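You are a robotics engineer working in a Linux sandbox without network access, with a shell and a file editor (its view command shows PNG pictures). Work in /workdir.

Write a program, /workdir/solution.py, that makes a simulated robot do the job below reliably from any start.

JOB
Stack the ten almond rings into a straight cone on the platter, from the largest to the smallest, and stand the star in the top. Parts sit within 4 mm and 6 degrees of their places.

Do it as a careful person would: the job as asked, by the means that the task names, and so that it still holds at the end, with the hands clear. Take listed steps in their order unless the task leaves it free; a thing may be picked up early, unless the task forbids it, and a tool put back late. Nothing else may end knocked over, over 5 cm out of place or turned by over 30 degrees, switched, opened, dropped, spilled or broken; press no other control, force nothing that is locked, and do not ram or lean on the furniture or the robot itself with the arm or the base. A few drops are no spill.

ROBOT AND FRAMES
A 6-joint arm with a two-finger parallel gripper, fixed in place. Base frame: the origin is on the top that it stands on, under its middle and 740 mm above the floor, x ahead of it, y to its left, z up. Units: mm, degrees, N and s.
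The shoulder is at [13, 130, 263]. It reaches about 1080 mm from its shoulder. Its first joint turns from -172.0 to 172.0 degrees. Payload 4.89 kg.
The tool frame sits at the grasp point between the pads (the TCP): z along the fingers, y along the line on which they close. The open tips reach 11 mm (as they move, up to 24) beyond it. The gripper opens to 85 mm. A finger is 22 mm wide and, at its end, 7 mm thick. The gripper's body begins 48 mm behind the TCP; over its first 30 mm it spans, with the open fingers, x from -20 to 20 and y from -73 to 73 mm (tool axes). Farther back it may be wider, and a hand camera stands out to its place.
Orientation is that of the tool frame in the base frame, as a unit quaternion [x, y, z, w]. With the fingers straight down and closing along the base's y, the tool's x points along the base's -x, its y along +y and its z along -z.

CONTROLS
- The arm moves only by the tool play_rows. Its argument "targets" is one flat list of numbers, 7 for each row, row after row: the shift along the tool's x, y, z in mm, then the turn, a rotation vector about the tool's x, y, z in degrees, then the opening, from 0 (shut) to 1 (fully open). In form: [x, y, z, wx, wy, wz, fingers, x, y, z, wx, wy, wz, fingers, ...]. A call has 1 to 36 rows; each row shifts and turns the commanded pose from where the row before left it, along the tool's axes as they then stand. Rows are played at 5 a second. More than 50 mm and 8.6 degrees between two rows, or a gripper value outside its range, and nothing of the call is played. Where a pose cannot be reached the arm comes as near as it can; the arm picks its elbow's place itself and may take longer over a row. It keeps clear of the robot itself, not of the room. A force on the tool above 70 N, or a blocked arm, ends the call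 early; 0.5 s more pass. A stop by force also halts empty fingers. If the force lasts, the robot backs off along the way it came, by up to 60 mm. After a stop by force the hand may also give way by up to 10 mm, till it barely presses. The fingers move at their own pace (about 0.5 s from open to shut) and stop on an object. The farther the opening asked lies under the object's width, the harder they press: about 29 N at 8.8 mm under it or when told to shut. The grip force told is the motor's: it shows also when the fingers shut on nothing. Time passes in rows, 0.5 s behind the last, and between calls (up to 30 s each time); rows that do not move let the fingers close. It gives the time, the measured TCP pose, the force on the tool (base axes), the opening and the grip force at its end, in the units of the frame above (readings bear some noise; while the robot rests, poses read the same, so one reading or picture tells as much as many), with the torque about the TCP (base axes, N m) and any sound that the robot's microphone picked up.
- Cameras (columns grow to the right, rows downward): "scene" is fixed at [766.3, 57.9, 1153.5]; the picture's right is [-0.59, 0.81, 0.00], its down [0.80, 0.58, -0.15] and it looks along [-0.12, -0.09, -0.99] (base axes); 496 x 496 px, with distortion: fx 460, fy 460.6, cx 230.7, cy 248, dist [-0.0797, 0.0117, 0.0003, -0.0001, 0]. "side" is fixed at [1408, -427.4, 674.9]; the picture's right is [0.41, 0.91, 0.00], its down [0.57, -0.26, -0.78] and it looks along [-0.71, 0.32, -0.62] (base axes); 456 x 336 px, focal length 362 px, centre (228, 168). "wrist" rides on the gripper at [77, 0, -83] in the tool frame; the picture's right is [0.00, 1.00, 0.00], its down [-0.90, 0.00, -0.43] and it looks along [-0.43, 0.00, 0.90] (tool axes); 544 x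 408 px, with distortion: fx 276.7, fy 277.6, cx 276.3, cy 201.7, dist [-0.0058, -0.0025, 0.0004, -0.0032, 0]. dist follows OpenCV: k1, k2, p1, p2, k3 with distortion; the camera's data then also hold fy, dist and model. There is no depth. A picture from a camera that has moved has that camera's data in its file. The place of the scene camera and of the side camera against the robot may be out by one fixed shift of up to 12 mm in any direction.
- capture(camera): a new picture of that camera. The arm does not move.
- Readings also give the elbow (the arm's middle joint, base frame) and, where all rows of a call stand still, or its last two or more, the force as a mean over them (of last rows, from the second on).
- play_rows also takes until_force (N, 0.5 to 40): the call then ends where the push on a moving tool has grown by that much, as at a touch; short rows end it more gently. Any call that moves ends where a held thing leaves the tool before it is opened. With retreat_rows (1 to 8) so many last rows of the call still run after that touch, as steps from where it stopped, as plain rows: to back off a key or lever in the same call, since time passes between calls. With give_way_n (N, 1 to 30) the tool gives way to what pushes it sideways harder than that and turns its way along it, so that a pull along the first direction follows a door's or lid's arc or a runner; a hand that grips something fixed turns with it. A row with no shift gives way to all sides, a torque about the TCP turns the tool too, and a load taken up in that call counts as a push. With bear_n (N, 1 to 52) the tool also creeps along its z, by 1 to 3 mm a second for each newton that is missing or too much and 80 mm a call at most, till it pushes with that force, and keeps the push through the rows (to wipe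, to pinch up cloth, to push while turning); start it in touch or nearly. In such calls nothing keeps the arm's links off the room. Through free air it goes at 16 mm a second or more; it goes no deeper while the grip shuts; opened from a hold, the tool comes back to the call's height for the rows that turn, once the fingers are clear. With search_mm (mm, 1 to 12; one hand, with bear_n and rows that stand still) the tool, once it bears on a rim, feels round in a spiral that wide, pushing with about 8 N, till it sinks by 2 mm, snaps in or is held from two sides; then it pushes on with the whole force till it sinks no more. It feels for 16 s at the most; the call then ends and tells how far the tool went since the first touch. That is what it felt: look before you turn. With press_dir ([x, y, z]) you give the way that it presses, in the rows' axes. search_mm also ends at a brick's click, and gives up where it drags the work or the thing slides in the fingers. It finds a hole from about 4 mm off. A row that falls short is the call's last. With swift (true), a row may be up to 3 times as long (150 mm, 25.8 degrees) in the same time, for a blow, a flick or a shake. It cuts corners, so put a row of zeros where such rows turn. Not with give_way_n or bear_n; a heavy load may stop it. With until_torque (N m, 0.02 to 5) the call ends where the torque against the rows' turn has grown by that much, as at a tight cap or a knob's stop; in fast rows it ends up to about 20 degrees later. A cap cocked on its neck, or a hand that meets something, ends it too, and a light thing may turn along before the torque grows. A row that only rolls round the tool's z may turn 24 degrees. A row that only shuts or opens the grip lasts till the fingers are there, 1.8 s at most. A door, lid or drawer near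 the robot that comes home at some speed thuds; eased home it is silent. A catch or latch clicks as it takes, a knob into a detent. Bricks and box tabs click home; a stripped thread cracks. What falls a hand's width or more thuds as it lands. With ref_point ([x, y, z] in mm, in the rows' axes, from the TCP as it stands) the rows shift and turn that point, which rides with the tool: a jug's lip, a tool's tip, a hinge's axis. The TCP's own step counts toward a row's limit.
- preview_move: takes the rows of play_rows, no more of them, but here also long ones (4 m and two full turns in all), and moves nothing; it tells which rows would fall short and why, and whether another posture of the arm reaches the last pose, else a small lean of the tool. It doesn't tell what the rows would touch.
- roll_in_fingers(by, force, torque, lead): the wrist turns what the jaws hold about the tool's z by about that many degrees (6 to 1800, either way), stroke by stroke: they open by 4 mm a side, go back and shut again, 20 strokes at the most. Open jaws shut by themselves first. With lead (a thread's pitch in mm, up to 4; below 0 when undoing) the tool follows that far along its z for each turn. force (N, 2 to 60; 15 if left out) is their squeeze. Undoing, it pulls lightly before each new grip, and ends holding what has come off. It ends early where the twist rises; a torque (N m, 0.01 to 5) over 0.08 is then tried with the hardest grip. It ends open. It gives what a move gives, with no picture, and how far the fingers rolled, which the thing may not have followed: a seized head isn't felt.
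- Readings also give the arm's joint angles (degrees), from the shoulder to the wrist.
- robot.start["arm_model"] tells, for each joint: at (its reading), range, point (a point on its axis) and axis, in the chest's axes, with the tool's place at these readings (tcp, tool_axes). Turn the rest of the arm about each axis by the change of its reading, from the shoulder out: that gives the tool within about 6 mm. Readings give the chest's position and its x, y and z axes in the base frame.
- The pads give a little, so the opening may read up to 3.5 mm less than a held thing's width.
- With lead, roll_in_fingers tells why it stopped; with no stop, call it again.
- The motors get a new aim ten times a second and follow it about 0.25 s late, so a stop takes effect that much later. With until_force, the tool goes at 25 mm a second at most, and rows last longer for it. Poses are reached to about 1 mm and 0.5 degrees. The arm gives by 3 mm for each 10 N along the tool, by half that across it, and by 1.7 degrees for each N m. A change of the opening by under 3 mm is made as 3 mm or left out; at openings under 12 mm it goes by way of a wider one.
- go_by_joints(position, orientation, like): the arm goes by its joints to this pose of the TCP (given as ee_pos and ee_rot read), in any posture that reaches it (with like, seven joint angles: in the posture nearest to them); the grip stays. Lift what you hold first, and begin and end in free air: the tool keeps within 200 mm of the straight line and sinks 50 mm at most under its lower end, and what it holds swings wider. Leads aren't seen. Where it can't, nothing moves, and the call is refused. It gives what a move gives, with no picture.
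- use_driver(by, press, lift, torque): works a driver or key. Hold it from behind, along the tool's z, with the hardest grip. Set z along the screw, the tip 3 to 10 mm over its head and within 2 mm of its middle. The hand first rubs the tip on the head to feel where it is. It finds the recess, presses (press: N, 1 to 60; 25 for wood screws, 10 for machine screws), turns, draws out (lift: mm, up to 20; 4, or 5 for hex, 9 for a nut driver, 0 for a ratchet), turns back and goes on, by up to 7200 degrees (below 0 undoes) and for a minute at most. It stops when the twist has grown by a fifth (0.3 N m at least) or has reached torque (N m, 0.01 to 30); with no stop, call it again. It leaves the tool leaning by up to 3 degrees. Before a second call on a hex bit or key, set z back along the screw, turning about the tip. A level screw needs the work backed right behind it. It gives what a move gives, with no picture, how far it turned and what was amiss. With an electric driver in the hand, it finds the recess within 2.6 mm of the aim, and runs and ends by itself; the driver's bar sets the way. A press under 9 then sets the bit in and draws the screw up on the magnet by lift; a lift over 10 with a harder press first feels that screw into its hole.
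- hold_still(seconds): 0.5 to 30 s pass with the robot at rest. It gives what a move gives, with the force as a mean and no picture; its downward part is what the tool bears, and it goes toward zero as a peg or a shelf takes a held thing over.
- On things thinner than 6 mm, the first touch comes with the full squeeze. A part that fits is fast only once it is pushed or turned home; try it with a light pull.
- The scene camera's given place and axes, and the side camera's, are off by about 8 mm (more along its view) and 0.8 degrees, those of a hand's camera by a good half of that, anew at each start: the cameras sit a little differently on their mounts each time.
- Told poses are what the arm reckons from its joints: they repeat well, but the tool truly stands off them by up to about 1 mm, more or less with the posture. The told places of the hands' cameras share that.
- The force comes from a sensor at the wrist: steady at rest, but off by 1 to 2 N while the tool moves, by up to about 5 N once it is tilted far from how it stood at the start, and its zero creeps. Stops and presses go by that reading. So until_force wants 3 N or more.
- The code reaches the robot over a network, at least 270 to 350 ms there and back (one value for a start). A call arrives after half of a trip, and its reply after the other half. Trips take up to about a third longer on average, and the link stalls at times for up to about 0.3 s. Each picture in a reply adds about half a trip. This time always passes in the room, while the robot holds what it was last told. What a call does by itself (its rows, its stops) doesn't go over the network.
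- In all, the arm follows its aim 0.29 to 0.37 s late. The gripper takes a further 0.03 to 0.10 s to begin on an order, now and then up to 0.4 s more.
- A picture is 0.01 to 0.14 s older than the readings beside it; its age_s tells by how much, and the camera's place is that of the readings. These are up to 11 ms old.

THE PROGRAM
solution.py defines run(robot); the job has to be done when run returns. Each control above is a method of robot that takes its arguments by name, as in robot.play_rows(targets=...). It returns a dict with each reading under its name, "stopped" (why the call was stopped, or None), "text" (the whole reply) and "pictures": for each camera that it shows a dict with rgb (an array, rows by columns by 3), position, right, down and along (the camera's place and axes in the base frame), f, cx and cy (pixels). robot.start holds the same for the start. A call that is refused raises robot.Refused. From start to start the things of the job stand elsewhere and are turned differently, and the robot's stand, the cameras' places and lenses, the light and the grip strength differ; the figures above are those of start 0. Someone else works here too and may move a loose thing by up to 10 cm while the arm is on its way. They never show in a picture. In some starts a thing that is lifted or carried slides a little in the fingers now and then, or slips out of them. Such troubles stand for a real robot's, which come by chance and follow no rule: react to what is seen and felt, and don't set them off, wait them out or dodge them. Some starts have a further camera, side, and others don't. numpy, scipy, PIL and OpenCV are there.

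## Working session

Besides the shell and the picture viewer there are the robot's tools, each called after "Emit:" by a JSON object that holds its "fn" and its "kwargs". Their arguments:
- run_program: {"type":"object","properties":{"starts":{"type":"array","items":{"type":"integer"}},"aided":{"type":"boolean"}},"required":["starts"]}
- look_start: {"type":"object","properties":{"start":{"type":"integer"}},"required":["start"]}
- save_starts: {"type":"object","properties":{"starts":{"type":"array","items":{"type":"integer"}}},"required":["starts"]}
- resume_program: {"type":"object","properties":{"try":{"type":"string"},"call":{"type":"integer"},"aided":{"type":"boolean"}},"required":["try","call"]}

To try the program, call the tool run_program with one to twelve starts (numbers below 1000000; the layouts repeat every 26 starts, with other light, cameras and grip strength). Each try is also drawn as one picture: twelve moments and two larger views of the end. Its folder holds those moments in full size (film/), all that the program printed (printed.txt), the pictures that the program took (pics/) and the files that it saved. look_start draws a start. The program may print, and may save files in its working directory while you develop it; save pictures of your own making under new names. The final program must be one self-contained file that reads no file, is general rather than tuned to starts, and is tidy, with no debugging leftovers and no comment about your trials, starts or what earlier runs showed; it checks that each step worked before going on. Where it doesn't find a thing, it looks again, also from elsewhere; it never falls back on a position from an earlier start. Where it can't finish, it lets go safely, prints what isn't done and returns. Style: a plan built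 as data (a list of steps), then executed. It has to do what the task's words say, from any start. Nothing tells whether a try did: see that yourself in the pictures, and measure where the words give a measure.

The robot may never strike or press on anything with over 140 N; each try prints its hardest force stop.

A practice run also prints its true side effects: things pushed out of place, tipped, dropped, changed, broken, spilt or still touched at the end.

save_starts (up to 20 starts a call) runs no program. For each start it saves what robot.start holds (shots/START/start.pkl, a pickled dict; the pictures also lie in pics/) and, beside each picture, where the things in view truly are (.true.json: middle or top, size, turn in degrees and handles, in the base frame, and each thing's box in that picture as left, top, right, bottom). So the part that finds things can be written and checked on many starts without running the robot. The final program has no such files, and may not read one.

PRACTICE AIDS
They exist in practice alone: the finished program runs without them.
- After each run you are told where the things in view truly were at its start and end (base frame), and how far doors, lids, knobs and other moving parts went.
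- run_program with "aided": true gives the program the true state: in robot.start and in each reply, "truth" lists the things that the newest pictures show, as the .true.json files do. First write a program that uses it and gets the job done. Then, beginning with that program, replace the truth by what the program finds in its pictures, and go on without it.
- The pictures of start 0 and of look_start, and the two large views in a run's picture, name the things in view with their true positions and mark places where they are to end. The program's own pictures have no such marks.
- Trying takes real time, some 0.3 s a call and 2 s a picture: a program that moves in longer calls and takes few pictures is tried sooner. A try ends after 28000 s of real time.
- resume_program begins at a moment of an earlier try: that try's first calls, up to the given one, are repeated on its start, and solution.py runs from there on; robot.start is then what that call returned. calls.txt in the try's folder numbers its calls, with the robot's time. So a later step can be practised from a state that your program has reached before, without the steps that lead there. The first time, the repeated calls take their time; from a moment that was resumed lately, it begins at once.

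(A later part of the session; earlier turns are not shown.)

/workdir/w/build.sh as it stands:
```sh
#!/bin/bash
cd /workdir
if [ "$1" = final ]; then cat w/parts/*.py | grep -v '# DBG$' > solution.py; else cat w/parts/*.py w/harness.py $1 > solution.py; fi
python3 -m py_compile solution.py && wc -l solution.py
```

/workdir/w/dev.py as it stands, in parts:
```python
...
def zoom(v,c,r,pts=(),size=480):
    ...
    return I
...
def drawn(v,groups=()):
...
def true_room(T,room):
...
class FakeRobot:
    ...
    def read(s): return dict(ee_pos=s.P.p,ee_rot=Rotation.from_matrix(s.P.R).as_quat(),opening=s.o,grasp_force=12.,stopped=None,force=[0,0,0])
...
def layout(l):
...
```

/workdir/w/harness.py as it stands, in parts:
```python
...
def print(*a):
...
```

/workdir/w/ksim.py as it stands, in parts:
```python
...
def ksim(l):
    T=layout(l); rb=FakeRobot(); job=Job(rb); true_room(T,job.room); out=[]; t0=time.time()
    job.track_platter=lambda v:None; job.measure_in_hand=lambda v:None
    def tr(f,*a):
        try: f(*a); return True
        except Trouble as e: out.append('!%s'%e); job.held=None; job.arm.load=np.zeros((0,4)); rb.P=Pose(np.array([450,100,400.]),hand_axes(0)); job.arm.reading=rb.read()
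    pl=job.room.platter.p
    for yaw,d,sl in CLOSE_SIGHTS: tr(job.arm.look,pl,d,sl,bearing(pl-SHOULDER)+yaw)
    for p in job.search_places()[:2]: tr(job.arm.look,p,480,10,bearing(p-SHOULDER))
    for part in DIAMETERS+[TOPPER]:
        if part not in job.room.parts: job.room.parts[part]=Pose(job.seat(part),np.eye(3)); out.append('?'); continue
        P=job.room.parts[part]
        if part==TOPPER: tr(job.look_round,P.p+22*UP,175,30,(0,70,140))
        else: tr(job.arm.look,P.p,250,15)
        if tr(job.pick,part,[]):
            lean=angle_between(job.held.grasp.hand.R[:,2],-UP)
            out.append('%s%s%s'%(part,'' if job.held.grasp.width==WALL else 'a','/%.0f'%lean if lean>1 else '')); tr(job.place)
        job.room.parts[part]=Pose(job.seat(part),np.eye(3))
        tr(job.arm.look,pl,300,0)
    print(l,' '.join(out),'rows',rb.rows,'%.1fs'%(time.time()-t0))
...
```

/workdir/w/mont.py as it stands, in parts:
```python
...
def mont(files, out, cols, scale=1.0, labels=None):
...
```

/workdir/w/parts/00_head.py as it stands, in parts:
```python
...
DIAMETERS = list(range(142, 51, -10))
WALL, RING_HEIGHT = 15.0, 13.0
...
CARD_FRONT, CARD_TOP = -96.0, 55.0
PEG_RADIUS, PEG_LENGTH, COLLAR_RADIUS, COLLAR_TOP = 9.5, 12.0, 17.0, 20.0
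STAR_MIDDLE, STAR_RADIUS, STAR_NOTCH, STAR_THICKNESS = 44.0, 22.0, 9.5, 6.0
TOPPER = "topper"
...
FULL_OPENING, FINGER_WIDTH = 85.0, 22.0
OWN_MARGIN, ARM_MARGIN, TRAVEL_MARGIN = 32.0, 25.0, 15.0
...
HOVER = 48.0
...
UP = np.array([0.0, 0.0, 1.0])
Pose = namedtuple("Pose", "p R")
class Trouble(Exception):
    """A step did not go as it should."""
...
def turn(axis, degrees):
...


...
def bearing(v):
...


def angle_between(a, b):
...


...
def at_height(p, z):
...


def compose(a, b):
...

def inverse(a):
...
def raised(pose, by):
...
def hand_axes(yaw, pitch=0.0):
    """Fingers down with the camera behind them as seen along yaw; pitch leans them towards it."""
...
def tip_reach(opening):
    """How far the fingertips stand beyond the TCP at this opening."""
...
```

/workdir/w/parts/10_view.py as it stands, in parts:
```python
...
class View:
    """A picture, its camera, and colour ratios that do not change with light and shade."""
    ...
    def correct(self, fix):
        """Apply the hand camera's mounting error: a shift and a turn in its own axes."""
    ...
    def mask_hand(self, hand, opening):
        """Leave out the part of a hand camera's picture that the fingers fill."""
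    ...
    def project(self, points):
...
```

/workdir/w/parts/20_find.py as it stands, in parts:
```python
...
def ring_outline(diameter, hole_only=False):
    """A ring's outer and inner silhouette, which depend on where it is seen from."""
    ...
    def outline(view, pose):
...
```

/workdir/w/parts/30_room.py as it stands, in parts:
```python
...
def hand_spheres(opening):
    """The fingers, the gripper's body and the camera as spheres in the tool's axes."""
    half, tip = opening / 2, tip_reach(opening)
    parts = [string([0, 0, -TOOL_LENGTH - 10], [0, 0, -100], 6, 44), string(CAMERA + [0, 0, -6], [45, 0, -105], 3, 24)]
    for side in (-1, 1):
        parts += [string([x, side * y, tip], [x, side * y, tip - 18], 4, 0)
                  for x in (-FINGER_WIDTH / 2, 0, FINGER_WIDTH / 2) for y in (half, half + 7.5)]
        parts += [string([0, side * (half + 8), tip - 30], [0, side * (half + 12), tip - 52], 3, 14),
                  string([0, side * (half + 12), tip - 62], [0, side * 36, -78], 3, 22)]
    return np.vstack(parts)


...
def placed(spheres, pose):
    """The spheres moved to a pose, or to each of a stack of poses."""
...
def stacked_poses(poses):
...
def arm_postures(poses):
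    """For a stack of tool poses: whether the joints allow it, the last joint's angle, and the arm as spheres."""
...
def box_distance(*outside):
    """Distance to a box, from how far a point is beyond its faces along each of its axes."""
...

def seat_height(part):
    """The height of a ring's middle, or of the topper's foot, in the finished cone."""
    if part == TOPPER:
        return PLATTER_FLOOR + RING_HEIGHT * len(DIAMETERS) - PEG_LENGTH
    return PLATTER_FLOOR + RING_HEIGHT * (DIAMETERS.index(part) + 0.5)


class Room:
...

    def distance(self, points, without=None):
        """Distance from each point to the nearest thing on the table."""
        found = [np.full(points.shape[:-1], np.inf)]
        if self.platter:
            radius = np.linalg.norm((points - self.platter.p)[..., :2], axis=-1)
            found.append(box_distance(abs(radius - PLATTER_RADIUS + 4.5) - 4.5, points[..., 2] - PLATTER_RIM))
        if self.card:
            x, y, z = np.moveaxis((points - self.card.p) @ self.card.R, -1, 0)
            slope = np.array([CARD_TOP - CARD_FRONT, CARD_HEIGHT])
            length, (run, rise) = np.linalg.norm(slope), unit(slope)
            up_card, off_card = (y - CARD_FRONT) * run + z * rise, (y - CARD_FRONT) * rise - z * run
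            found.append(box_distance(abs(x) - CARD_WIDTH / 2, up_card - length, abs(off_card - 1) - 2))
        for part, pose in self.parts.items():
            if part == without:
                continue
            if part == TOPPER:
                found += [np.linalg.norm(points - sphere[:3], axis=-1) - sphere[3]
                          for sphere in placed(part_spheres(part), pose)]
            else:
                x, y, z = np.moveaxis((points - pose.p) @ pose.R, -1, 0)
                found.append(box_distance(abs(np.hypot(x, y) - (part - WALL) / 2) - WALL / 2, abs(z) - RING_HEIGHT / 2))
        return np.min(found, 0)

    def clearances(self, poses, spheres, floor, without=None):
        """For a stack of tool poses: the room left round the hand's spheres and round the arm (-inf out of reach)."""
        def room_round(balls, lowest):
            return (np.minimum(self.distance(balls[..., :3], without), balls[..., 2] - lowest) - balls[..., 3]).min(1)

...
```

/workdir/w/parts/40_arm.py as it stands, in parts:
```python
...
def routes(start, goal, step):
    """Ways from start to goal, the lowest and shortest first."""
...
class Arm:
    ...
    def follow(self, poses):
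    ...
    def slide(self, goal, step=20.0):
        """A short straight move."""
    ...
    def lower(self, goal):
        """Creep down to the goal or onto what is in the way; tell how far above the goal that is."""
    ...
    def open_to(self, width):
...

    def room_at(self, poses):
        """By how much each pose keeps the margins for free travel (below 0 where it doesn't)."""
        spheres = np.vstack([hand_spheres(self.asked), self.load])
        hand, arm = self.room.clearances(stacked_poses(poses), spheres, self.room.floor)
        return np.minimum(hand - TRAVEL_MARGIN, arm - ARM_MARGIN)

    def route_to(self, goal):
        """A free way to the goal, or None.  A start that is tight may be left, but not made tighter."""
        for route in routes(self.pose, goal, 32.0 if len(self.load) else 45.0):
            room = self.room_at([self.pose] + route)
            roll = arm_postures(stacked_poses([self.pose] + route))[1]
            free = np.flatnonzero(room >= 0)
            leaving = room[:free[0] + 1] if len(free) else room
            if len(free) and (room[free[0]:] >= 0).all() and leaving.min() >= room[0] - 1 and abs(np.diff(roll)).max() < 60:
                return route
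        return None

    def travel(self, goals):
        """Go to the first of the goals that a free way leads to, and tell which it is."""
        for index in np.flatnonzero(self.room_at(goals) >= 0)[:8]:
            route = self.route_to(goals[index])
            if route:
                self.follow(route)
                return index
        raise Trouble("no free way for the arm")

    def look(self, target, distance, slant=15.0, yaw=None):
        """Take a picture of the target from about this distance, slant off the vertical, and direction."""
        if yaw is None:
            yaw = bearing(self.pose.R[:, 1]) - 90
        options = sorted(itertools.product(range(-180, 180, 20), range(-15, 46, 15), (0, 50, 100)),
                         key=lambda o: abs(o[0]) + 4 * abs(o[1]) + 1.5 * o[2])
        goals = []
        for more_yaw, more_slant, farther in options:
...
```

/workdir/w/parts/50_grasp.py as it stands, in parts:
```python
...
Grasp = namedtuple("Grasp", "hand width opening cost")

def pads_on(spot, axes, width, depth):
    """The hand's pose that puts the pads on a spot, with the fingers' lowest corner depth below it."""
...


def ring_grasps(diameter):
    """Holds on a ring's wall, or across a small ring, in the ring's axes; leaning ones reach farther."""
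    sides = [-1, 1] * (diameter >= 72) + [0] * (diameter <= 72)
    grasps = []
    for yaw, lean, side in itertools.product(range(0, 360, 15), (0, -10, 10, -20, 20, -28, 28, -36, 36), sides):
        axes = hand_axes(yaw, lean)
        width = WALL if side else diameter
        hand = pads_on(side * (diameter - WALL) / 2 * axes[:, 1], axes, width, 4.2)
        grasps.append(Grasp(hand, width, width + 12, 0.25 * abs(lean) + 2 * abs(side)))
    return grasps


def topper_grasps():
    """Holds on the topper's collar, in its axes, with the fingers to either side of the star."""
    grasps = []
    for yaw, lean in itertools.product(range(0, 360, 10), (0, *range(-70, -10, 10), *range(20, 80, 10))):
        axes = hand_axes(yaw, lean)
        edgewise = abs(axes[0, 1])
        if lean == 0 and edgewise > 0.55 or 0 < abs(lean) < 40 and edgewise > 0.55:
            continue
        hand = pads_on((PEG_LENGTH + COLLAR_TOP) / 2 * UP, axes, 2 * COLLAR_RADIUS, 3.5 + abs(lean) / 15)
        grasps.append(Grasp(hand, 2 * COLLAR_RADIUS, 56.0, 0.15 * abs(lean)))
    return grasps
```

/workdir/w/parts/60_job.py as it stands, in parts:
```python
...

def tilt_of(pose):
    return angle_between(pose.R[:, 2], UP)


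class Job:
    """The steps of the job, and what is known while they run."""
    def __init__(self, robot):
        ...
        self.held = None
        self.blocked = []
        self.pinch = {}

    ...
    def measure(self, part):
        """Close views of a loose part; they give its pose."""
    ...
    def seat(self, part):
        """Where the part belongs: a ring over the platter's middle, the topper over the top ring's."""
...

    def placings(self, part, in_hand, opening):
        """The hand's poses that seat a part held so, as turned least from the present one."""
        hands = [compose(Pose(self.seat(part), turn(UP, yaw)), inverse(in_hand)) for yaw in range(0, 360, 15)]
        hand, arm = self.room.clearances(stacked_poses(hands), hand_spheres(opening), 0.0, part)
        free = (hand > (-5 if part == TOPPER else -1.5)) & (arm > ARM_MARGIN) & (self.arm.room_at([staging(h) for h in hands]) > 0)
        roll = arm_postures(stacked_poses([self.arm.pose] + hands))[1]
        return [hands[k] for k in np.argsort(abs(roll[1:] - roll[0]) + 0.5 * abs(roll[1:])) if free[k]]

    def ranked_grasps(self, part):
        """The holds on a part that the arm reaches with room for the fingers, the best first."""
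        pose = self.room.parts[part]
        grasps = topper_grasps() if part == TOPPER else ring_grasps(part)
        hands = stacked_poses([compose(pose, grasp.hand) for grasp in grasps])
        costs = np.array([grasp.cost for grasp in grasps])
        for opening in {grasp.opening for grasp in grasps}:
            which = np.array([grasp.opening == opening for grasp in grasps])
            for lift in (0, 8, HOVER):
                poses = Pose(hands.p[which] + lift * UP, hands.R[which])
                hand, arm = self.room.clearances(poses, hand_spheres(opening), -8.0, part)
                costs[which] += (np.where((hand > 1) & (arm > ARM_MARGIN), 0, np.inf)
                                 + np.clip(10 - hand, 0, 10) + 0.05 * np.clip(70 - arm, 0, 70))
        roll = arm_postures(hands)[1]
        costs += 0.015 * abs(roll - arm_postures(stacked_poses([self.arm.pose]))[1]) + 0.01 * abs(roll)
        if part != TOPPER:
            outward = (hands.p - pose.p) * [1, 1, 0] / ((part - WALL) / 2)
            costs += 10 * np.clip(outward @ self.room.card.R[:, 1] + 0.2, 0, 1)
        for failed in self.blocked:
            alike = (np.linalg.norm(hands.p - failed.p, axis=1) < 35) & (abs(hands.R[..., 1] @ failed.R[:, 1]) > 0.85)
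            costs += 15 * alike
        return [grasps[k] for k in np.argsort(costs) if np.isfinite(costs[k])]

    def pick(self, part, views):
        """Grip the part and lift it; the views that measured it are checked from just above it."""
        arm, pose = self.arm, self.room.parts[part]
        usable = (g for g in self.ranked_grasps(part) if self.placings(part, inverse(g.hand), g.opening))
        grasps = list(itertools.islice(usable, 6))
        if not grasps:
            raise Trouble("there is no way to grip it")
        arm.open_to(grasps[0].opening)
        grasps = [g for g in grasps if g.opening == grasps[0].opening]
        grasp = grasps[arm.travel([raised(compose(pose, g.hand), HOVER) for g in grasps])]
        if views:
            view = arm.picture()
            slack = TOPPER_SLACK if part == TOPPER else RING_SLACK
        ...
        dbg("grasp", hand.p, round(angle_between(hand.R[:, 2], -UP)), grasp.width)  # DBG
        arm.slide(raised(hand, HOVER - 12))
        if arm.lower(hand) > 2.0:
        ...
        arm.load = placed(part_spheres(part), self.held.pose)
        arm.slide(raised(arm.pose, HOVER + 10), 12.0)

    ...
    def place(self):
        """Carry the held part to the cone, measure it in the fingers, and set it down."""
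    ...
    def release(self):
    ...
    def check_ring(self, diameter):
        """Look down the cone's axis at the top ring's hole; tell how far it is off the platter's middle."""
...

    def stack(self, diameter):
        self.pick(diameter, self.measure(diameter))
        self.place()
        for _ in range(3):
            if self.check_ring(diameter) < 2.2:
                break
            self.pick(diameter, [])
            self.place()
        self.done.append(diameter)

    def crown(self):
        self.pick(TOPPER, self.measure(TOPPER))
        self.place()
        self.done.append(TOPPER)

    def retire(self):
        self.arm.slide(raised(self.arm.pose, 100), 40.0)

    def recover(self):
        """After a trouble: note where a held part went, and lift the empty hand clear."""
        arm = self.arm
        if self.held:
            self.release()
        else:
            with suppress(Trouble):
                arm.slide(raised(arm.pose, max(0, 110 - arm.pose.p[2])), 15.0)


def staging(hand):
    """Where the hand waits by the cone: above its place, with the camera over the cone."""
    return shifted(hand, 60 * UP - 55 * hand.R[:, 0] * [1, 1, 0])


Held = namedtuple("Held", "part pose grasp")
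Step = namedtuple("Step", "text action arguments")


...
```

```bash
cd /workdir; python3 - <<'E'
p='/workdir/w/parts/30_room.py'; s=open(p).read()
a=s.index("        for part, pose in self.parts"); b=s.index("        return np.min(found, 0)")
s=s[:a]+'''        found += [part_distance(part, (points - pose.p) @ pose.R) for part, pose in self.parts.items()]
'''+s[b:]
s=s.replace(", without=None","").replace(", without)",")")
s=s.replace('''def seat_height''','''def part_distance(part, points):
    """Distance to a ring or the topper from points given in its own axes."""
    x, y, z = np.moveaxis(points, -1, 0)
    radius = np.hypot(x, y)
    if part != TOPPER:
        return box_distance(abs(radius - (part - WALL) / 2) - WALL / 2, abs(z) - RING_HEIGHT / 2)
    return np.min([box_distance(radius - PEG_RADIUS, np.maximum(-z, z - COLLAR_TOP)),
                   box_distance(radius - COLLAR_RADIUS, np.maximum(PEG_LENGTH - z, z - COLLAR_TOP)),
                   box_distance(np.hypot(x, z - STAR_MIDDLE) - STAR_RADIUS, abs(y) - STAR_THICKNESS / 2)], 0)


def seat_height''')
open(p,'w').write(s)

p='/workdir/w/parts/40_arm.py'; s=open(p).read()
a=s.index("    def room_at("); b=s.index("    def look(")
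s=s[:a]+'''    def room_at(self, poses):
        """By how much the hand and the arm keep their margins for free travel at each pose."""
        spheres = np.vstack([hand_spheres(self.asked), self.load])
        hand, arm = self.room.clearances(stacked_poses(poses), spheres, self.room.floor)
        return np.array([hand - TRAVEL_MARGIN, arm - ARM_MARGIN])

    def route_to(self, goal):
        """A free way to the goal, or None.  Where an end of it is tight, the way may be as tight near that end."""
        for route in routes(self.pose, goal, 32.0 if len(self.load) else 45.0):
            poses = [self.pose] + route
            stack, room = stacked_poses(poses), self.room_at(poses)
            least = np.zeros_like(room)
            for end in (0, -1):
                near = np.linalg.norm(stack.p - stack.p[end], axis=1) < np.array([[70], [250]])
                least = np.minimum(least, np.where(near, room[:, [end]] - 0.5, 0))
            if (room >= least).all() and abs(np.diff(arm_postures(stack)[1])).max() < 60:
                return route
        return None

    def travel(self, goals, tight=False):
        """Go to the first of the goals that a free way leads to, and tell which it is."""
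        room = self.room_at(goals).min(0)
        for index in np.flatnonzero(np.isfinite(room) if tight else room >= 0)[:8]:
            route = self.route_to(goals[index])
            if route:
                self.follow(route)
                return index
        raise Trouble("no free way for the arm")

'''+s[b:]
open(p,'w').write(s)

p='/workdir/w/parts/50_grasp.py'; s=open(p).read()
a=s.index("def ring_grasps")
s=s[:a]+'''def ring_grasps(diameter):
    """Holds on a ring's wall, or across a small ring, in the ring's axes; leaning ones reach farther."""
    sides = [-1, 1] * (diameter >= 72) + [0] * (diameter <= 72)
    grasps = []
    for yaw, lean, way, side in itertools.product(range(0, 360, 15), (0, 10, 20, 28, 35, 42), (-1, 1), sides):
        axes = hand_axes(yaw, way * lean)
        width = WALL if side else diameter
        hand = pads_on(side * (diameter - WALL) / 2 * axes[:, 1], axes, width, 4.2)
        if lean or way > 0:
            grasps.append(Grasp(hand, width, width + 12, 0.25 * lean + abs(side) * (2 + 15 * lean / diameter)))
    return grasps


def topper_grasp(height, radius, axes, depth, cost):
    """A hold on the topper's collar or peg, in its axes; none where the shut fingers would meet the rest of it."""
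    hand = pads_on(height * UP, axes, 2 * radius, depth)
    fingers = placed(hand_spheres(2 * radius + 3), hand)
    free = (part_distance(TOPPER, fingers[:, :3]) - fingers[:, 3]).min() > 1
    return [Grasp(hand, 2 * radius, 2 * radius + 20, cost)] * int(free)


def collar_grasps(pose):
    """Holds on the collar from the star's side, which leave the peg free to go into the cone."""
    grasps = []
    for yaw, lean in itertools.product(range(0, 360, 10), range(-70, 71, 10)):
        axes = hand_axes(yaw, lean)
        cost = (lean ** 2 + angle_between(pose.R @ axes[:, 2], -UP) ** 2) / 200 + 2 * abs(axes[0, 1]) * (abs(lean) < 30)
        grasps += topper_grasp((PEG_LENGTH + COLLAR_TOP) / 2, COLLAR_RADIUS, axes, 3.5 + abs(lean) / 15, cost)
    return grasps


def fetching_grasps(pose):
    """Holds from above on a lying topper's collar or peg, good for moving it but not for seating it."""
    grasps = []
    spots = (((PEG_LENGTH + COLLAR_TOP) / 2, COLLAR_RADIUS, 0), (PEG_LENGTH / 3, PEG_RADIUS, 5))
    for (height, radius, cost), yaw, lean in itertools.product(spots, (-6, 0, 6, 174, 180, 186), range(-60, 61, 3)):
        axes = hand_axes(bearing(pose.R[:, 2]) + yaw, lean)
        hand = compose(inverse(pose), pads_on(pose.p + height * pose.R[:, 2], axes, 2 * radius, 4.0))
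        grasps += topper_grasp(hand, radius, cost + abs(lean) / 10)
    return grasps
'''
s=s.replace('''def topper_grasp(height, radius, axes, depth, cost):
    """A hold on the topper's collar or peg, in its axes; none where the shut fingers would meet the rest of it."""
    hand = pads_on(height * UP, axes, 2 * radius, depth)
''','''def topper_grasp(hand, radius, cost):
    """A list of this hold on the topper's collar or peg, empty if the shut fingers would meet the rest of it."""
''')
s=s.replace('''        grasps += topper_grasp((PEG_LENGTH + COLLAR_TOP) / 2, COLLAR_RADIUS, axes, 3.5 + abs(lean) / 15, cost)
''','''        hand = pads_on(COLLAR_MIDDLE * UP, axes, 2 * COLLAR_RADIUS, 3.5 + abs(lean) / 15)
        grasps += topper_grasp(hand, COLLAR_RADIUS, cost)
''').replace("(((PEG_LENGTH + COLLAR_TOP) / 2, COLLAR_RADIUS, 0)","((COLLAR_MIDDLE, COLLAR_RADIUS, 0)")
open(p,'w').write(s)
p='/workdir/w/parts/00_head.py'; s=open(p).read()
s=s.replace("PEG_RADIUS, PEG_LENGTH, COLLAR_RADIUS, COLLAR_TOP = 9.5, 12.0, 17.0, 20.0","PEG_RADIUS, PEG_LENGTH = 9.5, 12.0\nCOLLAR_RADIUS, COLLAR_MIDDLE, COLLAR_TOP = 17.0, 16.0, 20.0")
open(p,'w').write(s)

p='/workdir/w/parts/60_job.py'; s=open(p).read()
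a=s.index("    def placings("); b=s.index("        if views:\n")
s=s[:a]+'''    def placings(self, part, in_hand, opening):
        """The hand's poses that seat a part held so, as turned least from the present one."""
        hands = [compose(Pose(self.seat(part), turn(UP, yaw)), inverse(in_hand)) for yaw in range(0, 360, 15)]
        hand, arm = self.room.clearances(stacked_poses(hands), hand_spheres(opening), 0.0)
        free = ((hand > (-5 if part == TOPPER else -1.5)) & (arm > ARM_MARGIN)
                & (self.arm.room_at([staging(hand) for hand in hands]).min(0) > 0))
        roll = arm_postures(stacked_poses([self.arm.pose] + hands))[1]
        return [hands[k] for k in np.argsort(abs(roll[1:] - roll[0]) + 0.5 * abs(roll[1:])) if free[k]]

    def ranked(self, grasps, part, pose):
        """The holds on a part at this pose that the arm reaches with room for the fingers, the best first."""
        hands = stacked_poses([compose(pose, grasp.hand) for grasp in grasps])
        costs = np.array([grasp.cost for grasp in grasps])
        for opening in {grasp.opening for grasp in grasps}:
            which = np.array([grasp.opening == opening for grasp in grasps])
            rooms = [self.room.clearances(Pose(hands.p[which] + lift * UP, hands.R[which]), hand_spheres(opening), 0.0)
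                     for lift in (0, 8, 20, hover_height(part))]
            hand, arm = np.min(rooms, 0)
            costs[which] += np.where((hand > 1) & (arm > 1), 2 * np.clip(5 - hand, 0, 5) + 0.05 * np.clip(70 - arm, 0, 70)
                                     + 1.5 * np.clip(ARM_MARGIN - arm, 0, ARM_MARGIN), np.inf)
        roll = arm_postures(hands)[1]
        costs += 0.015 * abs(roll - arm_postures(stacked_poses([self.arm.pose]))[1]) + 0.01 * abs(roll)
        if part != TOPPER:
            outward = (hands.p - pose.p) * [1, 1, 0] / ((part - WALL) / 2)
            costs += 10 * np.clip(outward @ self.room.card.R[:, 1] + 0.2, 0, 1)
        for failed in self.blocked:
            alike = (np.linalg.norm(hands.p - failed.p, axis=1) < 35) & (abs(hands.R[..., 1] @ failed.R[:, 1]) > 0.85)
            costs += 15 * alike
        return [grasps[k] for k in np.argsort(costs) if np.isfinite(costs[k])]

    def seating_grasps(self, part, pose):
        """The best few holds with which a part at this pose can be both taken and seated."""
        grasps = self.ranked(collar_grasps(pose) if part == TOPPER else ring_grasps(part), part, pose)
        return list(itertools.islice((g for g in grasps if self.placings(part, inverse(g.hand), g.opening)), 6))

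    def pick(self, part, grasps, views):
        """Grip the part and lift it; the views that measured it are checked from just above it."""
        arm, pose = self.arm, self.room.parts[part]
        if not grasps:
            raise Trouble("there is no way to grip it")
        arm.open_to(grasps[0].opening)
        grasps = [grasp for grasp in grasps if grasp.opening == grasps[0].opening]
        grasp = grasps[arm.travel([raised(compose(pose, g.hand), hover_height(part)) for g in grasps], tight=True)]
'''+s[b:]
s=s.replace("raised(hand, HOVER - 12)","raised(hand, hover_height(part) - 12)").replace("HOVER + 10","55")
s=s.replace('''def tilt_of''','''def hover_height(part):
    return 72.0 if part == TOPPER else 48.0


def tilt_of''')
a=s.index("    def stack(self"); b=s.index("    def retire")
s=s[:a]+'''    def stack(self, diameter):
        views = self.measure(diameter)
        self.vacated.append(self.room.parts[diameter].p)
        for _ in range(4):
            self.pick(diameter, self.seating_grasps(diameter, self.room.parts[diameter]), views)
            self.place()
            if self.check_ring(diameter) < 2.2:
                break
            views = []
        self.done.append(diameter)

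    def fetch_topper(self, views):
        """Lay the topper down where a ring was, turned so that it can be taken for seating."""
        pose = self.room.parts[TOPPER]
        self.pick(TOPPER, self.ranked(fetching_grasps(pose), TOPPER, pose), views)
        for spot, yaw in itertools.product(self.vacated[:2], (0, 60, -60, 120, -120, 180)):
            there = Pose(at_height(spot, pose.p[2]), turn(UP, yaw) @ pose.R)
            hand = compose(there, inverse(self.held.pose))
            if self.arm.room_at([raised(hand, 60)]).min() > 0 and self.seating_grasps(TOPPER, there):
                self.arm.travel([raised(hand, 60)])
                self.arm.slide(raised(hand, 25))
                self.arm.lower(raised(hand, -4))
                self.release()
                return
        raise Trouble("there is no better place for it")

    def crown(self):
        views = self.measure(TOPPER)
        if not self.seating_grasps(TOPPER, self.room.parts[TOPPER]):
            self.fetch_topper(views)
            views = self.measure(TOPPER)
        self.pick(TOPPER, self.seating_grasps(TOPPER, self.room.parts[TOPPER]), views)
        self.place()
        self.done.append(TOPPER)

'''+s[b:]
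s=s.replace("        self.blocked = []\n","        self.blocked, self.vacated = [], []\n")
open(p,'w').write(s)
p='/workdir/w/ksim.py'; s=open(p).read()
s=s.replace("        if tr(job.pick,part,[]):","""        job.vacated.append(P.p)
        if part==TOPPER and not job.seating_grasps(part,P): out.append('fetch'); tr(job.fetch_topper,[]); P=job.room.parts[part]; out.append(str(P.p.round()))
        if tr(job.pick,part,job.seating_grasps(part,P),[]):""")
open(p,'w').write(s)
E
python3 w/ksim.py
```

```text
0 142 132/20 122 112 102 92 82 72a/10 62a 52a/28 toppera rows 1024 4.0sTraceback (most recent call last):
  File "/workdir/w/ksim.py", line 25, in <module>
    for l in (map(int,sys.argv[1:]) if sys.argv[1:] else range(26)): ksim(l)
                                                                     ~~~~^^^
  File "/workdir/w/ksim.py", line 18, in ksim
    if part==TOPPER and not job.seating_grasps(part,P): out.append('fetch'); tr(job.fetch_topper,[]); P=job.room.parts[part]; out.append(str(P.p.round()))
                                                                                                        ~~~~~~~~~~~~~~^^^^^^
KeyError: 'topper'
```

```bash
cd /workdir; python3 - <<'E'
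p='/workdir/w/parts/50_grasp.py'; s=open(p).read()
a=s.index("def pads_on"); b=s.index("def ring_grasps")
s=s[:a]+'''def pads_on(spot, axes, width, inset, behind):
    """The hand's pose that puts the pads on a spot, inset from their lower side and behind their tips."""
    on_pad = [-np.sign(axes[2, 0]) * (FINGER_WIDTH / 2 - inset), 0, tip_reach(width) - behind]
    return Pose(spot - axes @ on_pad, axes)


def pads_down_to(spot, axes, width, depth):
    """As pads_on, with the fingers' lowest corner at this depth below the spot."""
    sine, cosine = abs(axes[2, 0]), abs(axes[2, 2])
    inset = min(FINGER_WIDTH / 2, depth / max(2 * sine, 1e-6))
    return pads_on(spot, axes, width, inset, (depth - inset * sine) / cosine)


'''+s[b:]
s=s.replace("hand = pads_on(side *","hand = pads_down_to(side *").replace("inverse(pose), pads_on(","inverse(pose), pads_down_to(")
s=s.replace("2 * COLLAR_RADIUS, 3.5 + abs(lean) / 15)","2 * COLLAR_RADIUS, max(6.5, 11 - abs(lean) / 5), 3.5 + abs(lean) / 50)")
s=s.replace("range(-70, 71, 10)","range(-80, 81, 10)")
open(p,'w').write(s)
E
python3 w/ksim.py 0 1 2 4 6 9 10 11 12 17 21
```

```text
0 142 132/20 122 112 102 92 82 72a/10 62a 52a/28 toppera rows 1024 3.9sTraceback (most recent call last):
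  File "/workdir/w/ksim.py", line 25, in <module>
    for l in (map(int,sys.argv[1:]) if sys.argv[1:] else range(26)): ksim(l)
                                                                     ~~~~^^^
  File "/workdir/w/ksim.py", line 18, in ksim
    if part==TOPPER and not job.seating_grasps(part,P): out.append('fetch'); tr(job.fetch_topper,[]); P=job.room.parts[part]; out.append(str(P.p.round()))
                                                                                                        ~~~~~~~~~~~~~~^^^^^^
KeyError: 'topper'
```

```bash
cd /workdir; cat > w/t9.py <<'E'
exec(open('/workdir/w/dev.py').read())
T=layout(1); job=Job(FakeRobot()); true_room(T,job.room); P=job.room.parts[TOPPER]; print(P.p,P.R[:,2],(P.p+16*P.R[:,2]))
for D in DIAMETERS: job.room.parts[D]=Pose(job.seat(D),np.eye(3))
G=collar_grasps(P); print(len(G))
for g in G:
    h=compose(P,g.hand)
    if abs(h.R[2,1])<0.05 and h.R[2,2]<0:
        S=stacked_poses([raised(h,l) for l in (0,8,20,72)]); a,b=job.room.clearances(S,hand_spheres(g.opening),0)
        hands=[compose(Pose(job.seat(TOPPER), turn(UP, yaw)), g.hand) for yaw in range(0, 360, 45)]
        c,d=job.room.clearances(stacked_poses(hands),hand_spheres(g.opening),0)
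        print(round(angle_between(g.hand.R[:,2],-UP)),h.R[2,0].round(1),a.round(),b.round(),c.max().round(),d.max().round(),len(job.placings(TOPPER,inverse(g.hand),g.opening)))
E
python3 w/t9.py
```

```text
[401.99 387.8   22.65] [-0.58  0.76 -0.29] [392.78 400.02  17.97]
266
```

```bash
cd /workdir; python3 - <<'E'
p='/workdir/w/parts/30_room.py'; s=open(p).read()
s=s.replace('''    return np.min([box_distance(radius - PEG_RADIUS''','''    off_star = abs(y) - STAR_THICKNESS / 2
    return np.min([box_distance(radius - PEG_RADIUS''')
s=s.replace('''                   box_distance(np.hypot(x, z - STAR_MIDDLE) - STAR_RADIUS, abs(y) - STAR_THICKNESS / 2)], 0)''',
'''                   box_distance(abs(x) - 0.6 * STAR_RADIUS, off_star, abs(z - STAR_MIDDLE) - STAR_RADIUS),
                   box_distance(abs(x) - STAR_RADIUS, off_star, abs(z - STAR_MIDDLE - 4) - 5)], 0)''')
open(p,'w').write(s)
E
python3 w/t9.py; python3 w/ksim.py 0 1 2 4 6 9 10 11 12 17 21
```

```text
[401.99 387.8   22.65] [-0.58  0.76 -0.29] [392.78 400.02  17.97]
354
50 -0.8 [-16.  -8.   4.  47.] [110. 118. 130. 182.] 1.0 194.0 18
60 -0.7 [ 5. 10. 12. 49.] [146. 154. 166. 213.] 1.0 179.0 16
70 -0.6 [ 7. 10. 13. 50.] [168. 176. 188. 213.] 1.0 167.0 12
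80 -0.5 [ 9. 10. 14. 53.] [189. 196. 208. 213.] 1.0 146.0 7
80 0.5 [ 9. 10. 14. 53.] [189. 196. 208. 213.] 1.0 34.0 2
70 0.6 [ 7. 10. 13. 50.] [168. 176. 188. 213.] 1.0 167.0 7
60 0.7 [ 5. 10. 12. 49.] [146. 154. 166. 213.] 1.0 179.0 11
50 0.8 [ 4. 10. 11. 47.] [110. 118. 130. 182.] 1.0 194.0 15
0 142 132/20 122 112 102 92 82 72a/10 62a 52a/28 toppera rows 1024 3.9s
1 142 132 122 112 102 92 82 72a/35 62a 52a toppera/60 rows 1053 3.9s
2 142 132 122 112 102 92 82 72a 62a 52a/10 toppera/60 rows 1050 3.8s
4 142 132 122 112 102 92 82 72a/10 62a 52a toppera rows 1034 3.8s
6 142 132/20 122 112 102 92 82 72a 62a 52a/20 toppera/60 rows 1040 3.9s
9 142 132 122 112 102 92 82 72a 62a 52a toppera/30 rows 1016 3.9s
10 142 132 122 112 102 92 82 72a/10 62a 52a toppera/60 rows 1037 3.9s
11 142 132/20 122 112 102 92 82 72a/10 62a 52a/20 toppera/60 rows 1040 3.9s
12 142 132 122 112 102 92 82 72a 62a 52a fetch !there is no way to grip it [1082.  167.   15.] !there is no way to grip it rows 922 4.0s
17 142 132 122 112 102 92 82 72a/35 62a 52a toppera rows 1032 4.0s
21 142 132 122 112 102 92 82 72a/10 62a 52a toppera/60 rows 1038 4.0s
```

```bash
cd /workdir; sed -i 's/\[45, 0, -105\], 3, 24)/[45, 0, -105], 3, 31)/' w/parts/30_room.py; cat > w/t9.py <<'E'
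exec(open('/workdir/w/dev.py').read())
T=layout(12); job=Job(FakeRobot()); true_room(T,job.room); P=job.room.parts[TOPPER]
for zs in (2,3,4,5):
 for inset,behind in ((2.5,3),(5,2),(8,1),(8,2),(11,1.5),(11,2.5)):
  best=(-99,)
  for y in (39,45,51):
   for le in range(40,62,3):
    h=pads_on(P.p+zs*P.R[:,2],hand_axes(y,-le),19,inset,behind); f=placed(hand_spheres(22),compose(inverse(P),h)); own=(part_distance(TOPPER,f[:,:3])-f[:,3]).min()
    a,b=job.room.clearances(stacked_poses([h]),hand_spheres(39),0)
    if a[0]>1 and own>0: best=max(best,(round(b[0],1),round(a[0],1),round(own,1),y,le))
  print(zs,inset,behind,best)
E
python3 w/t9.py | sed 's/np.float64//g'
```

```text
2 2.5 3 (-99,)
2 5 2 (-99,)
2 8 1 (-99,)
2 8 2 (-99,)
2 11 1.5 ((6.8), (4.0), (0.6), 45, 46)
2 11 2.5 (-99,)
3 2.5 3 (-99,)
3 5 2 (-99,)
3 8 1 (-99,)
3 8 2 (-99,)
3 11 1.5 (-99,)
3 11 2.5 (-99,)
4 2.5 3 (-99,)
4 5 2 (-99,)
4 8 1 (-99,)
4 8 2 (-99,)
4 11 1.5 (-99,)
4 11 2.5 (-99,)
5 2.5 3 (-99,)
5 5 2 (-99,)
5 8 1 (-99,)
5 8 2 (-99,)
5 11 1.5 (-99,)
5 11 2.5 (-99,)
```

```bash
cd /workdir; cat > w/t9.py <<'E'
exec(open('/workdir/w/dev.py').read())
T=layout(12); job=Job(FakeRobot()); true_room(T,job.room); P=job.room.parts[TOPPER]
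for zs,w in ((0.5,19),(13,34),(15,34)):
 for inset,behind in ((2.5,2),(8,2),(11,2),(14,2),(16,2)):
  best=(-99,)
  for y in (36,39,42,45,51):
   for le in range(40,68,3):
    h=pads_on(P.p+zs*P.R[:,2],hand_axes(y,-le),w,inset,behind); f=placed(hand_spheres(w+3),compose(inverse(P),h)); own=(part_distance(TOPPER,f[:,:3])-f[:,3]).min()
    a,b=job.room.clearances(stacked_poses([h]),hand_spheres(w+20),0)
    if a[0]>1 and own>0: best=max(best,(round(b[0],1),round(a[0],1),round(own,1),y,le))
  print(zs,inset,behind,best)
E
python3 w/t9.py | sed 's/np.float64//g'
```

```text
0.5 2.5 2 (-99,)
0.5 8 2 (-99,)
0.5 11 2 ((7.3), (3.5), (1.2), 42, 46)
0.5 14 2 ((8.0), (3.6), (2.1), 45, 46)
0.5 16 2 ((8.4), (2.2), (1.7), 45, 46)
13 2.5 2 ((-1.3), (6.0), (1.7), 39, 49)
13 8 2 ((0.3), (1.9), (1.1), 39, 49)
13 11 2 ((-0.3), (6.6), (1.3), 39, 46)
13 14 2 ((0.7), (4.4), (1.8), 39, 46)
13 16 2 ((1.3), (3.0), (1.2), 39, 46)
15 2.5 2 ((-2.7), (6.3), (1.5), 36, 49)
15 8 2 ((-1.0), (2.1), (1.1), 39, 49)
15 11 2 ((-1.7), (6.8), (1.3), 39, 46)
15 14 2 ((-0.6), (4.7), (1.6), 39, 46)
15 16 2 ((0.0), (3.2), (2.2), 39, 46)
```

```bash
cd /workdir; w/build.sh
```

```text
1218 solution.py
```

Emit:
{"fn": "run_program", "kwargs": {"starts": [52], "aided": true}}

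```text
start 52: the program ran to its end; ended at 803 s after 382 calls; force stops 0; side effects: none; picture: runs/010_start52/film.png
truly, at the start (base frame, mm): red rimmed platter middle [534.0, -135.0, 7.0], turned 142.0 degrees; almond ring middle [760.0, -407.0, 10.0], turned 135.0 degrees; almond ring middle [257.0, 80.0, 10.0], turned 174.0 degrees; almond ring middle [477.0, 95.0, 10.0], turned -149.0 degrees; almond ring middle [642.0, -303.0, 10.0], turned -114.0 degrees; almond ring middle [369.0, -30.0, 10.0], turned -75.0 degrees; almond ring middle [793.0, -117.0, 10.0], turned 167.0 degrees; almond ring middle [366.0, 174.0, 10.0], turned -1.0 degrees; almond ring middle [970.0, -298.0, 10.0], turned 92.0 degrees; almond ring middle [760.0, -407.0, 10.0], turned 71.0 degrees; almond ring middle [257.0, 80.0, 10.0], turned 110.0 degrees; star topper middle [470.0, 237.0, 33.0], turned 132.0 degrees; lined cookie sheet middle [764.0, -304.0, 7.0], turned 135.0 degrees; leaflet middle [368.0, -348.0, 133.0], turned 133.0 degrees; lined cookie sheet middle [361.0, 86.0, 7.0], turned 137.0 degrees
truly, at the end (base frame, mm): red rimmed platter middle [534.0, -135.0, 7.0], turned 142.0 degrees; almond ring middle [534.0, -136.0, 14.0], turned 151.0 degrees; almond ring middle [535.0, -136.0, 27.0], turned 160.0 degrees; almond ring middle [536.0, -135.0, 40.0], turned -179.0 degrees; almond ring middle [535.0, -135.0, 53.0], turned -99.0 degrees; almond ring middle [534.0, -136.0, 66.0], turned -75.0 degrees; almond ring middle [533.0, -136.0, 79.0], turned 150.0 degrees; almond ring middle [532.0, -134.0, 92.0], turned -32.0 degrees; almond ring middle [531.0, -133.0, 105.0], turned 90.0 degrees; almond ring middle [760.0, -407.0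, 10.0], turned 71.0 degrees; almond ring middle [257.0, 80.0, 10.0], turned 110.0 degrees; star topper middle [470.0, 237.0, 33.0], turned 132.0 degrees; leaflet middle [368.0, -348.0, 133.0], turned 133.0 degrees; sweet bun middle [72.0, -648.0, 286.0]; chocolate cookie middle [96.0, -653.0, 119.0], turned 129.0 degrees
37 stack the 142 mm ring: stopped in row 1: the held thing left the tool; the commanded pose is now the measured one
277 stack the 72 mm ring: the ring is not on the cone
301 stack the 72 mm ring: it is not to be seen
321 stack the 72 mm ring: it is not to be seen
341 stack the 72 mm ring: it is not to be seen
361 stack the 72 mm ring: it is not to be seen
381 stack the 72 mm ring: it is not to be seen
382 Not done: stack the 72 mm ring; stack the 62 mm ring; stack the 52 mm ring; stand the star in the top; take the hand clear
```

```bash
cd /workdir; grep -v ' low ' runs/010_start52/dbg.txt | head -120
```

```text
13 cal [-4.1 6.7 9.3 -0.01 -0.11 -0.30] [533.1 -135.2 -0.01] [0.09 0.10 0.04 0.08 0.05]
25 cal [-3.9 6.9 9.5 -0.06 -0.16 0.07] [533.7 -135.1 -0.15] [0.13 0.11 0.05 0.11 0.08 0.13]
29 map [52, 132, 82, 102, 122, 'topper', 142, 62, 92, 112, 72]
31 meas 142 <[759.5 -406.6 10.0] t0.6 s0.93 v1.00>
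34 hover <[759.5 -406.6 10.0] t0.6 s0.72 v0.74> <[759.6 -406.5 9.9] t0.5 s0.89 v0.88>
34 grasp [791.2 -351.5 30.0] 0 15.0
37 PRINT stack the 142 mm ring: stopped in row 1: the held thing left the tool; the commanded pose is now the measured one
40 meas 142 <[760.4 -405.3 10.0] t0.9 s0.10 v0.96>
44 meas 142 <[768.8 -394.9 6.5] t3.4 s0.94 v0.94>
47 hover <[768.8 -394.9 6.5] t3.4 s0.32 v0.74> <[768.9 -395.4 9.1] t1.3 s0.81 v0.84>
47 grasp [823.7 -364.1 30.1] 1 15.0
50 grip 1.5 14.8 4.8
52 grip 3.2 14.4 9.9
55 inhand [572.7 -174.7 76.0] t0.2 <[572.6 -175.0 74.2] t4.1 s0.69 v0.48>
55 plat <[533.1 -135.0 -0.15] t0.0 s0.81 v0.53>
58 down 1.2 [-0.30 -0.40 0.00] [533.5 -135.2 16.2] t0.5
62 plat <[533.6 -134.8 -0.15] t0.0 s1.00 v0.87>
62 check <[533.3 -134.1 14.5] t0.0 s0.96 v1.00> 0.7
64 meas 132 <[256.3 80.1 10.5] t0.6 s0.98 v0.97>
67 hover <[256.3 80.1 10.5] t0.6 s0.89 v0.68> <[256.4 80.4 10.2] t0.2 s0.94 v0.83>
67 grasp [274.4 136.1 32.4] 20 15.0
70 grip 3.5 13.7 5.7
72 grip 5.0 13.1 13.3
75 inhand [578.3 -160.3 88.0] t0.3 <[577.8 -159.1 84.9] t5.9 s0.70 v0.57>
75 plat <[533.5 -135.0 -0.15] t0.0 s0.90 v0.80>
78 down 1.7 [0.20 -1.2 1.1] [532.6 -134.9 29.0] t0.2
82 plat <[533.4 -135.1 -0.15] t0.0 s1.00 v0.88>
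82 check <[534.0 -136.8 27.5] t0.0 s1.00 v1.00> 1.8
84 meas 122 <[476.5 94.4 10.4] t0.5 s0.92 v1.00>
87 hover <[476.5 94.4 10.4] t0.5 s0.72 v0.77> <[476.5 94.5 10.1] t0.3 s0.89 v0.90>
87 grasp [490.3 146.1 30.2] 0 15.0
90 grip 4.9 14.8 23.0
92 grip 2.9 15.1 11.5
95 inhand [572.4 -174.2 100.3] t0.3 <[574.5 -174.0 98.7] t4.0 s0.29 v0.57>
95 plat <[533.8 -135.0 -0.15] t0.0 s0.85 v0.67>
98 down -0.3 [-0.60 -0.60 0.50] [534.5 -135.6 39.8] t0.5
102 plat <[533.7 -134.8 -0.15] t0.0 s1.00 v0.87>
102 check <[535.4 -135.1 40.5] t0.0 s0.73 v1.00> 1.7
104 meas 112 <[641.4 -302.5 10.0] t0.9 s0.92 v1.00>
107 hover <[641.4 -302.5 10.0] t0.9 s0.72 v0.78> <[641.7 -302.4 9.8] t0.4 s0.89 v0.89>
107 grasp [675.9 -268.0 29.6] 0 15.0
110 grip 3.1 15.1 14.7
113 inhand [581.7 -162.7 113.9] t0.5 <[583.5 -161.0 114.1] t4.5 s0.58 v0.55>
113 plat <[533.7 -135.1 -0.15] t0.0 s0.85 v0.69>
116 down -0.7 [-0.10 -0.20 0.70] [533.9 -135.5 53.0] t0.2
120 plat <[533.6 -134.9 -0.15] t0.0 s1.00 v0.89>
120 check <[533.7 -136.2 53.5] t0.0 s1.00 v1.00> 1.3
122 meas 102 <[368.0 -30.2 10.1] t0.8 s0.91 v1.00>
125 hover <[368.0 -30.2 10.1] t0.8 s0.87 v0.78> <[368.2 -30.1 10.0] t0.6 s0.90 v0.90>
125 grasp [379.2 11.8 30.2] 1 15.0
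128 grip 2.8 15.1 10.6
131 inhand [587.4 -147.8 126.7] t0.1 <[587.3 -145.9 125.4] t2.9 s0.72 v0.56>
131 plat <[533.7 -135.0 -0.15] t0.0 s0.83 v0.70>
134 down 0.8 [-0.30 -0.20 -0.70] [533.5 -135.4 66.9] t0.5
138 plat <[533.3 -135.3 -0.15] t0.0 s1.00 v0.89>
138 check <[532.7 -137.6 66.5] t0.0 s0.76 v1.00> 2.4
140 grasp [543.9 -95.5 86.4] 0 15.0
143 grip 3.0 15.1 12.3
146 inhand [586.6 -150.1 126.3] t0.0 <[587.1 -148.8 124.8] t4.0 s0.73 v0.55>
146 plat <[533.7 -135.1 -0.15] t0.0 s0.84 v0.70>
149 down 1.7 [0.00 -0.40 -0.30] [533.3 -135.5 68.2] t0.0
153 plat <[533.6 -135.2 -0.15] t0.0 s1.00 v0.88>
153 check <[532.8 -137.4 66.5] t0.0 s0.74 v1.00> 2.3
155 grasp [544.1 -95.4 86.4] 0 15.0
158 grip 3.1 15.1 14.7
161 inhand [587.1 -149.4 126.1] t0.3 <[588.5 -148.1 122.8] t2.8 s0.67 v0.56>
161 plat <[533.9 -135.1 -0.15] t0.0 s0.84 v0.70>
164 down -1.5 [0.10 0.30 0.40] [534.4 -135.0 65.0] t0.1
168 plat <[533.6 -135.0 -0.15] t0.0 s1.00 v0.89>
168 check <[533.2 -136.7 66.5] t0.0 s0.76 v1.00> 1.7
170 meas 92 <[792.9 -117.4 9.7] t0.4 s0.90 v1.00>
173 hover <[792.9 -117.4 9.7] t0.4 s0.82 v0.79> <[792.9 -117.4 10.1] t0.3 s0.88 v0.90>
173 grasp [803.0 -80.3 30.1] 0 15.0
176 grip 2.8 15.7 11.6
179 inhand [581.3 -162.2 138.8] t0.3 <[582.6 -160.9 136.0] t2.7 s0.69 v0.54>
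179 plat <[533.7 -135.0 -0.15] t0.0 s0.81 v0.71>
182 down -1.9 [0.20 -0.30 1.0] [533.5 -135.0 77.7] t0.2
186 plat <[533.9 -135.2 -0.15] t0.0 s1.00 v0.90>
186 check <[531.9 -137.7 79.5] t0.0 s0.68 v1.00> 3.2
188 grasp [551.1 -104.3 99.4] 0 15.0
191 grip 2.9 15.7 15.0
194 inhand [581.5 -162.6 139.4] t0.3 <[582.5 -161.6 135.5] t2.6 s0.66 v0.55>
194 plat <[533.6 -135.0 -0.15] t0.0 s0.81 v0.71>
197 down -2.1 [-0.20 -0.90 -0.10] [533.8 -135.0 77.4] t0.1
201 plat <[533.9 -135.1 -0.15] t0.0 s1.00 v0.90>
201 check <[531.7 -137.4 79.5] t0.0 s0.67 v1.00> 3.2
203 grasp [550.9 -104.1 99.4] 0 15.0
206 grip 2.6 15.7 11.7
209 inhand [581.5 -162.4 139.3] t0.3 <[583.0 -161.4 135.7] t2.2 s0.66 v0.54>
209 plat <[533.9 -135.0 -0.15] t0.0 s0.81 v0.71>
212 down -2.1 [-0.20 -0.70 0.60] [534.0 -135.0 77.2] t0.4
216 plat <[533.7 -135.1 -0.15] t0.0 s1.00 v0.89>
216 check <[531.6 -137.4 79.5] t0.0 s0.67 v1.00> 3.1
218 grasp [550.8 -104.0 99.4] 0 15.0
221 grip 2.7 15.7 11.4
224 inhand [581.8 -162.3 139.4] t0.0 <[583.0 -161.0 135.9] t2.3 s0.67 v0.54>
224 plat <[533.9 -135.0 -0.15] t0.0 s0.81 v0.71>
227 down -1.8 [0.80 -0.50 0.60] [533.6 -135.6 77.7] t0.2
231 plat <[533.5 -135.1 -0.15] t0.0 s1.00 v0.90>
231 check <[531.0 -137.8 79.5] t0.0 s0.64 v1.00> 3.7
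233 meas 82 <[365.8 173.6 11.2] t0.3 s0.91 v1.00>
236 hover <[365.8 173.6 11.2] t0.3 s0.73 v0.81> <[365.8 173.7 10.1] t1.1 s0.88 v0.91>
236 grasp [374.0 206.1 30.1] 1 15.0
239 grip 2.8 15.7 15.4
242 inhand [574.7 -173.6 152.0] t0.1 <[576.3 -172.9 147.9] t0.8 s0.77 v0.52>
242 plat <[533.6 -135.0 -0.15] t0.0 s0.73 v0.71>
245 down -2.6 [0.40 -0.50 -0.30] [533.4 -134.7 89.9] t0.2
249 plat <[533.6 -135.2 -0.15] t0.0 s1.00 v0.90>
249 check <[531.5 -135.1 92.5] t0.0 s0.62 v1.00> 2.0
251 meas 72 <[970.3 -298.6 7.7] t4.7 s0.87 v1.00>
254 hover <[970.3 -298.6 7.7] t4.7 s0.72 v1.00> <[969.9 -298.0 8.8] t5.7 s0.78 v1.00>
254 grasp [971.3 -298.1 22.8] 16 72
257 grip 1.5 70.4 0.0
259 grip 3.3 69.7 0.6
261 grip 5.1 67.7 4.6
263 grip 6.9 66.8 6.7
265 grip 8.1 66.4 9.1
267 grip 8.9 66.1 11.0
270 inhand [568.4 -172.2 163.3] t0.4 <[570.9 -175.2 161.6] t0.8 s0.70 v0.86>
270 plat <[533.6 -135.5 -0.15] t0.0 s1.00 v0.51>
```

```bash
cd /workdir; cat >> w/dev.py <<'E'
class Run:
    def __init__(s,d):
        s.d=d if os.path.isdir(d) else sorted(glob.glob('/workdir/runs/*_start%s'%d))[-1]; s.L=pickle.load(open(s.d+'/log.pkl','rb')); s.calls=s.L['calls']
        fs=[f for f in sorted(glob.glob(s.d+'/pics/*.png'),key=lambda f:int(os.path.basename(f).split('_')[0])) if not os.path.basename(f).startswith('000')]
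        s.pic=dict(zip([k+1 for k,c in enumerate(s.calls) if c[0]=='capture'],fs))
        cal=[d for d in s.L['dbg'] if d[1].startswith('cal')]
        s.mount=np.array(cal[-1][1].split('[')[1].split(']')[0].split(),float) if cal else np.zeros(6)
    def reading(s,n): return next((c[2] for c in s.calls[:n][::-1] if 'ee_pos' in c[2]),s.L['start'])
    def hand(s,n): r=s.reading(n); return Pose(np.array(r['ee_pos']),Rotation.from_quat(r['ee_rot']).as_matrix())
    def view(s,n):
        f=s.pic[n]; p=json.load(open(f[:-4]+'.json')); p['rgb']=cv2.imread(f)[:,:,::-1]; v=View(p); v.correct(s.mount); v.mask_hand(s.hand(n),s.reading(n)['opening']); return v
    def true(s,n,name,size=None):
        for c in s.calls[:n][::-1]:
            t=pick([t for t in c[2].get('truth',[]) if 'size' in t],name,size)
            if t: return t
    def dbg(s,key): return [d for d in s.L['dbg'] if d[1].startswith(key)]
def outline_pts(v,outline,pose): return np.vstack([pose.p+g[1]@pose.R.T for g in outline(v,pose)])
E
cat > w/t10.py <<'E'
exec(open('/workdir/w/dev.py').read())
r=Run('52')
for k in (35,36,37): c=r.calls[k-1]; print(k,c[0],{a:c[2].get(a) for a in ('ee_pos','force','opening','grasp_force','stopped')})
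ims=[]
for n,D in ((55,142),(95,122),(179,92),(270,72)):
    v=r.view(n); t=r.true(n,'alm',D); print(n,t['centre'],t['tilt'])
    P=Pose(*[d for d in r.dbg('inhand') if d[0]==n][0][2][1])
    ims.append(drawn(v,[(outline_pts(v,ring_outline(D),P),(0,255,0))]))
for n,D in ((102,122),(186,92),(249,82),(276,72)):
    n=min(r.pic,key=lambda k:abs(k-n)); v=r.view(n); t=r.true(n,'alm',D); print(n,t['centre'],t['tilt'],v.pose.p)
    P=Pose(at_height(t['centre'],seat_height(D)),np.eye(3))
    ims.append(zoom(v,P.p,90,[(v.project(outline_pts(v,ring_outline(D,True),P)),(0,255,0))],size=480))
mont(ims,'w/m1.png',4,0.9)
E
python3 w/t10.py
```

```text
35 play_rows {'ee_pos': [791.1, -351.8, 66.0], 'force': [0.5, -0.4, 0.4], 'opening': 26.8, 'grasp_force': 0.0, 'stopped': None}
36 play_rows {'ee_pos': [791.3, -352.0, 29.9], 'force': [0.3, -0.2, 0.6], 'opening': 26.8, 'grasp_force': 0.0, 'stopped': None}
37 play_rows {'ee_pos': [791.4, -351.9, 30.0], 'force': [0.6, -0.2, 0.7], 'opening': 14.4, 'grasp_force': 2.7, 'stopped': 'stopped in row 1: the held thing left the tool; the commanded pose is now the measured one'}
55 [573.0, -176.0, 77.0] 1
95 [573.0, -174.0, 101.0] 0
179 [582.0, -161.0, 139.0] 1
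270 [569.0, -173.0, 164.0] 1
102 [536.0, -135.0, 40.0] 0 [ 536.68 -141.67  280.83]
186 [533.0, -136.0, 79.0] 0 [ 537.12 -141.45  300.06]
249 [532.0, -134.0, 92.0] 0 [ 535.49 -141.92  306.58]
277 [531.0, -133.0, 105.0] 0 [ 535.15 -141.9   313.88]
```

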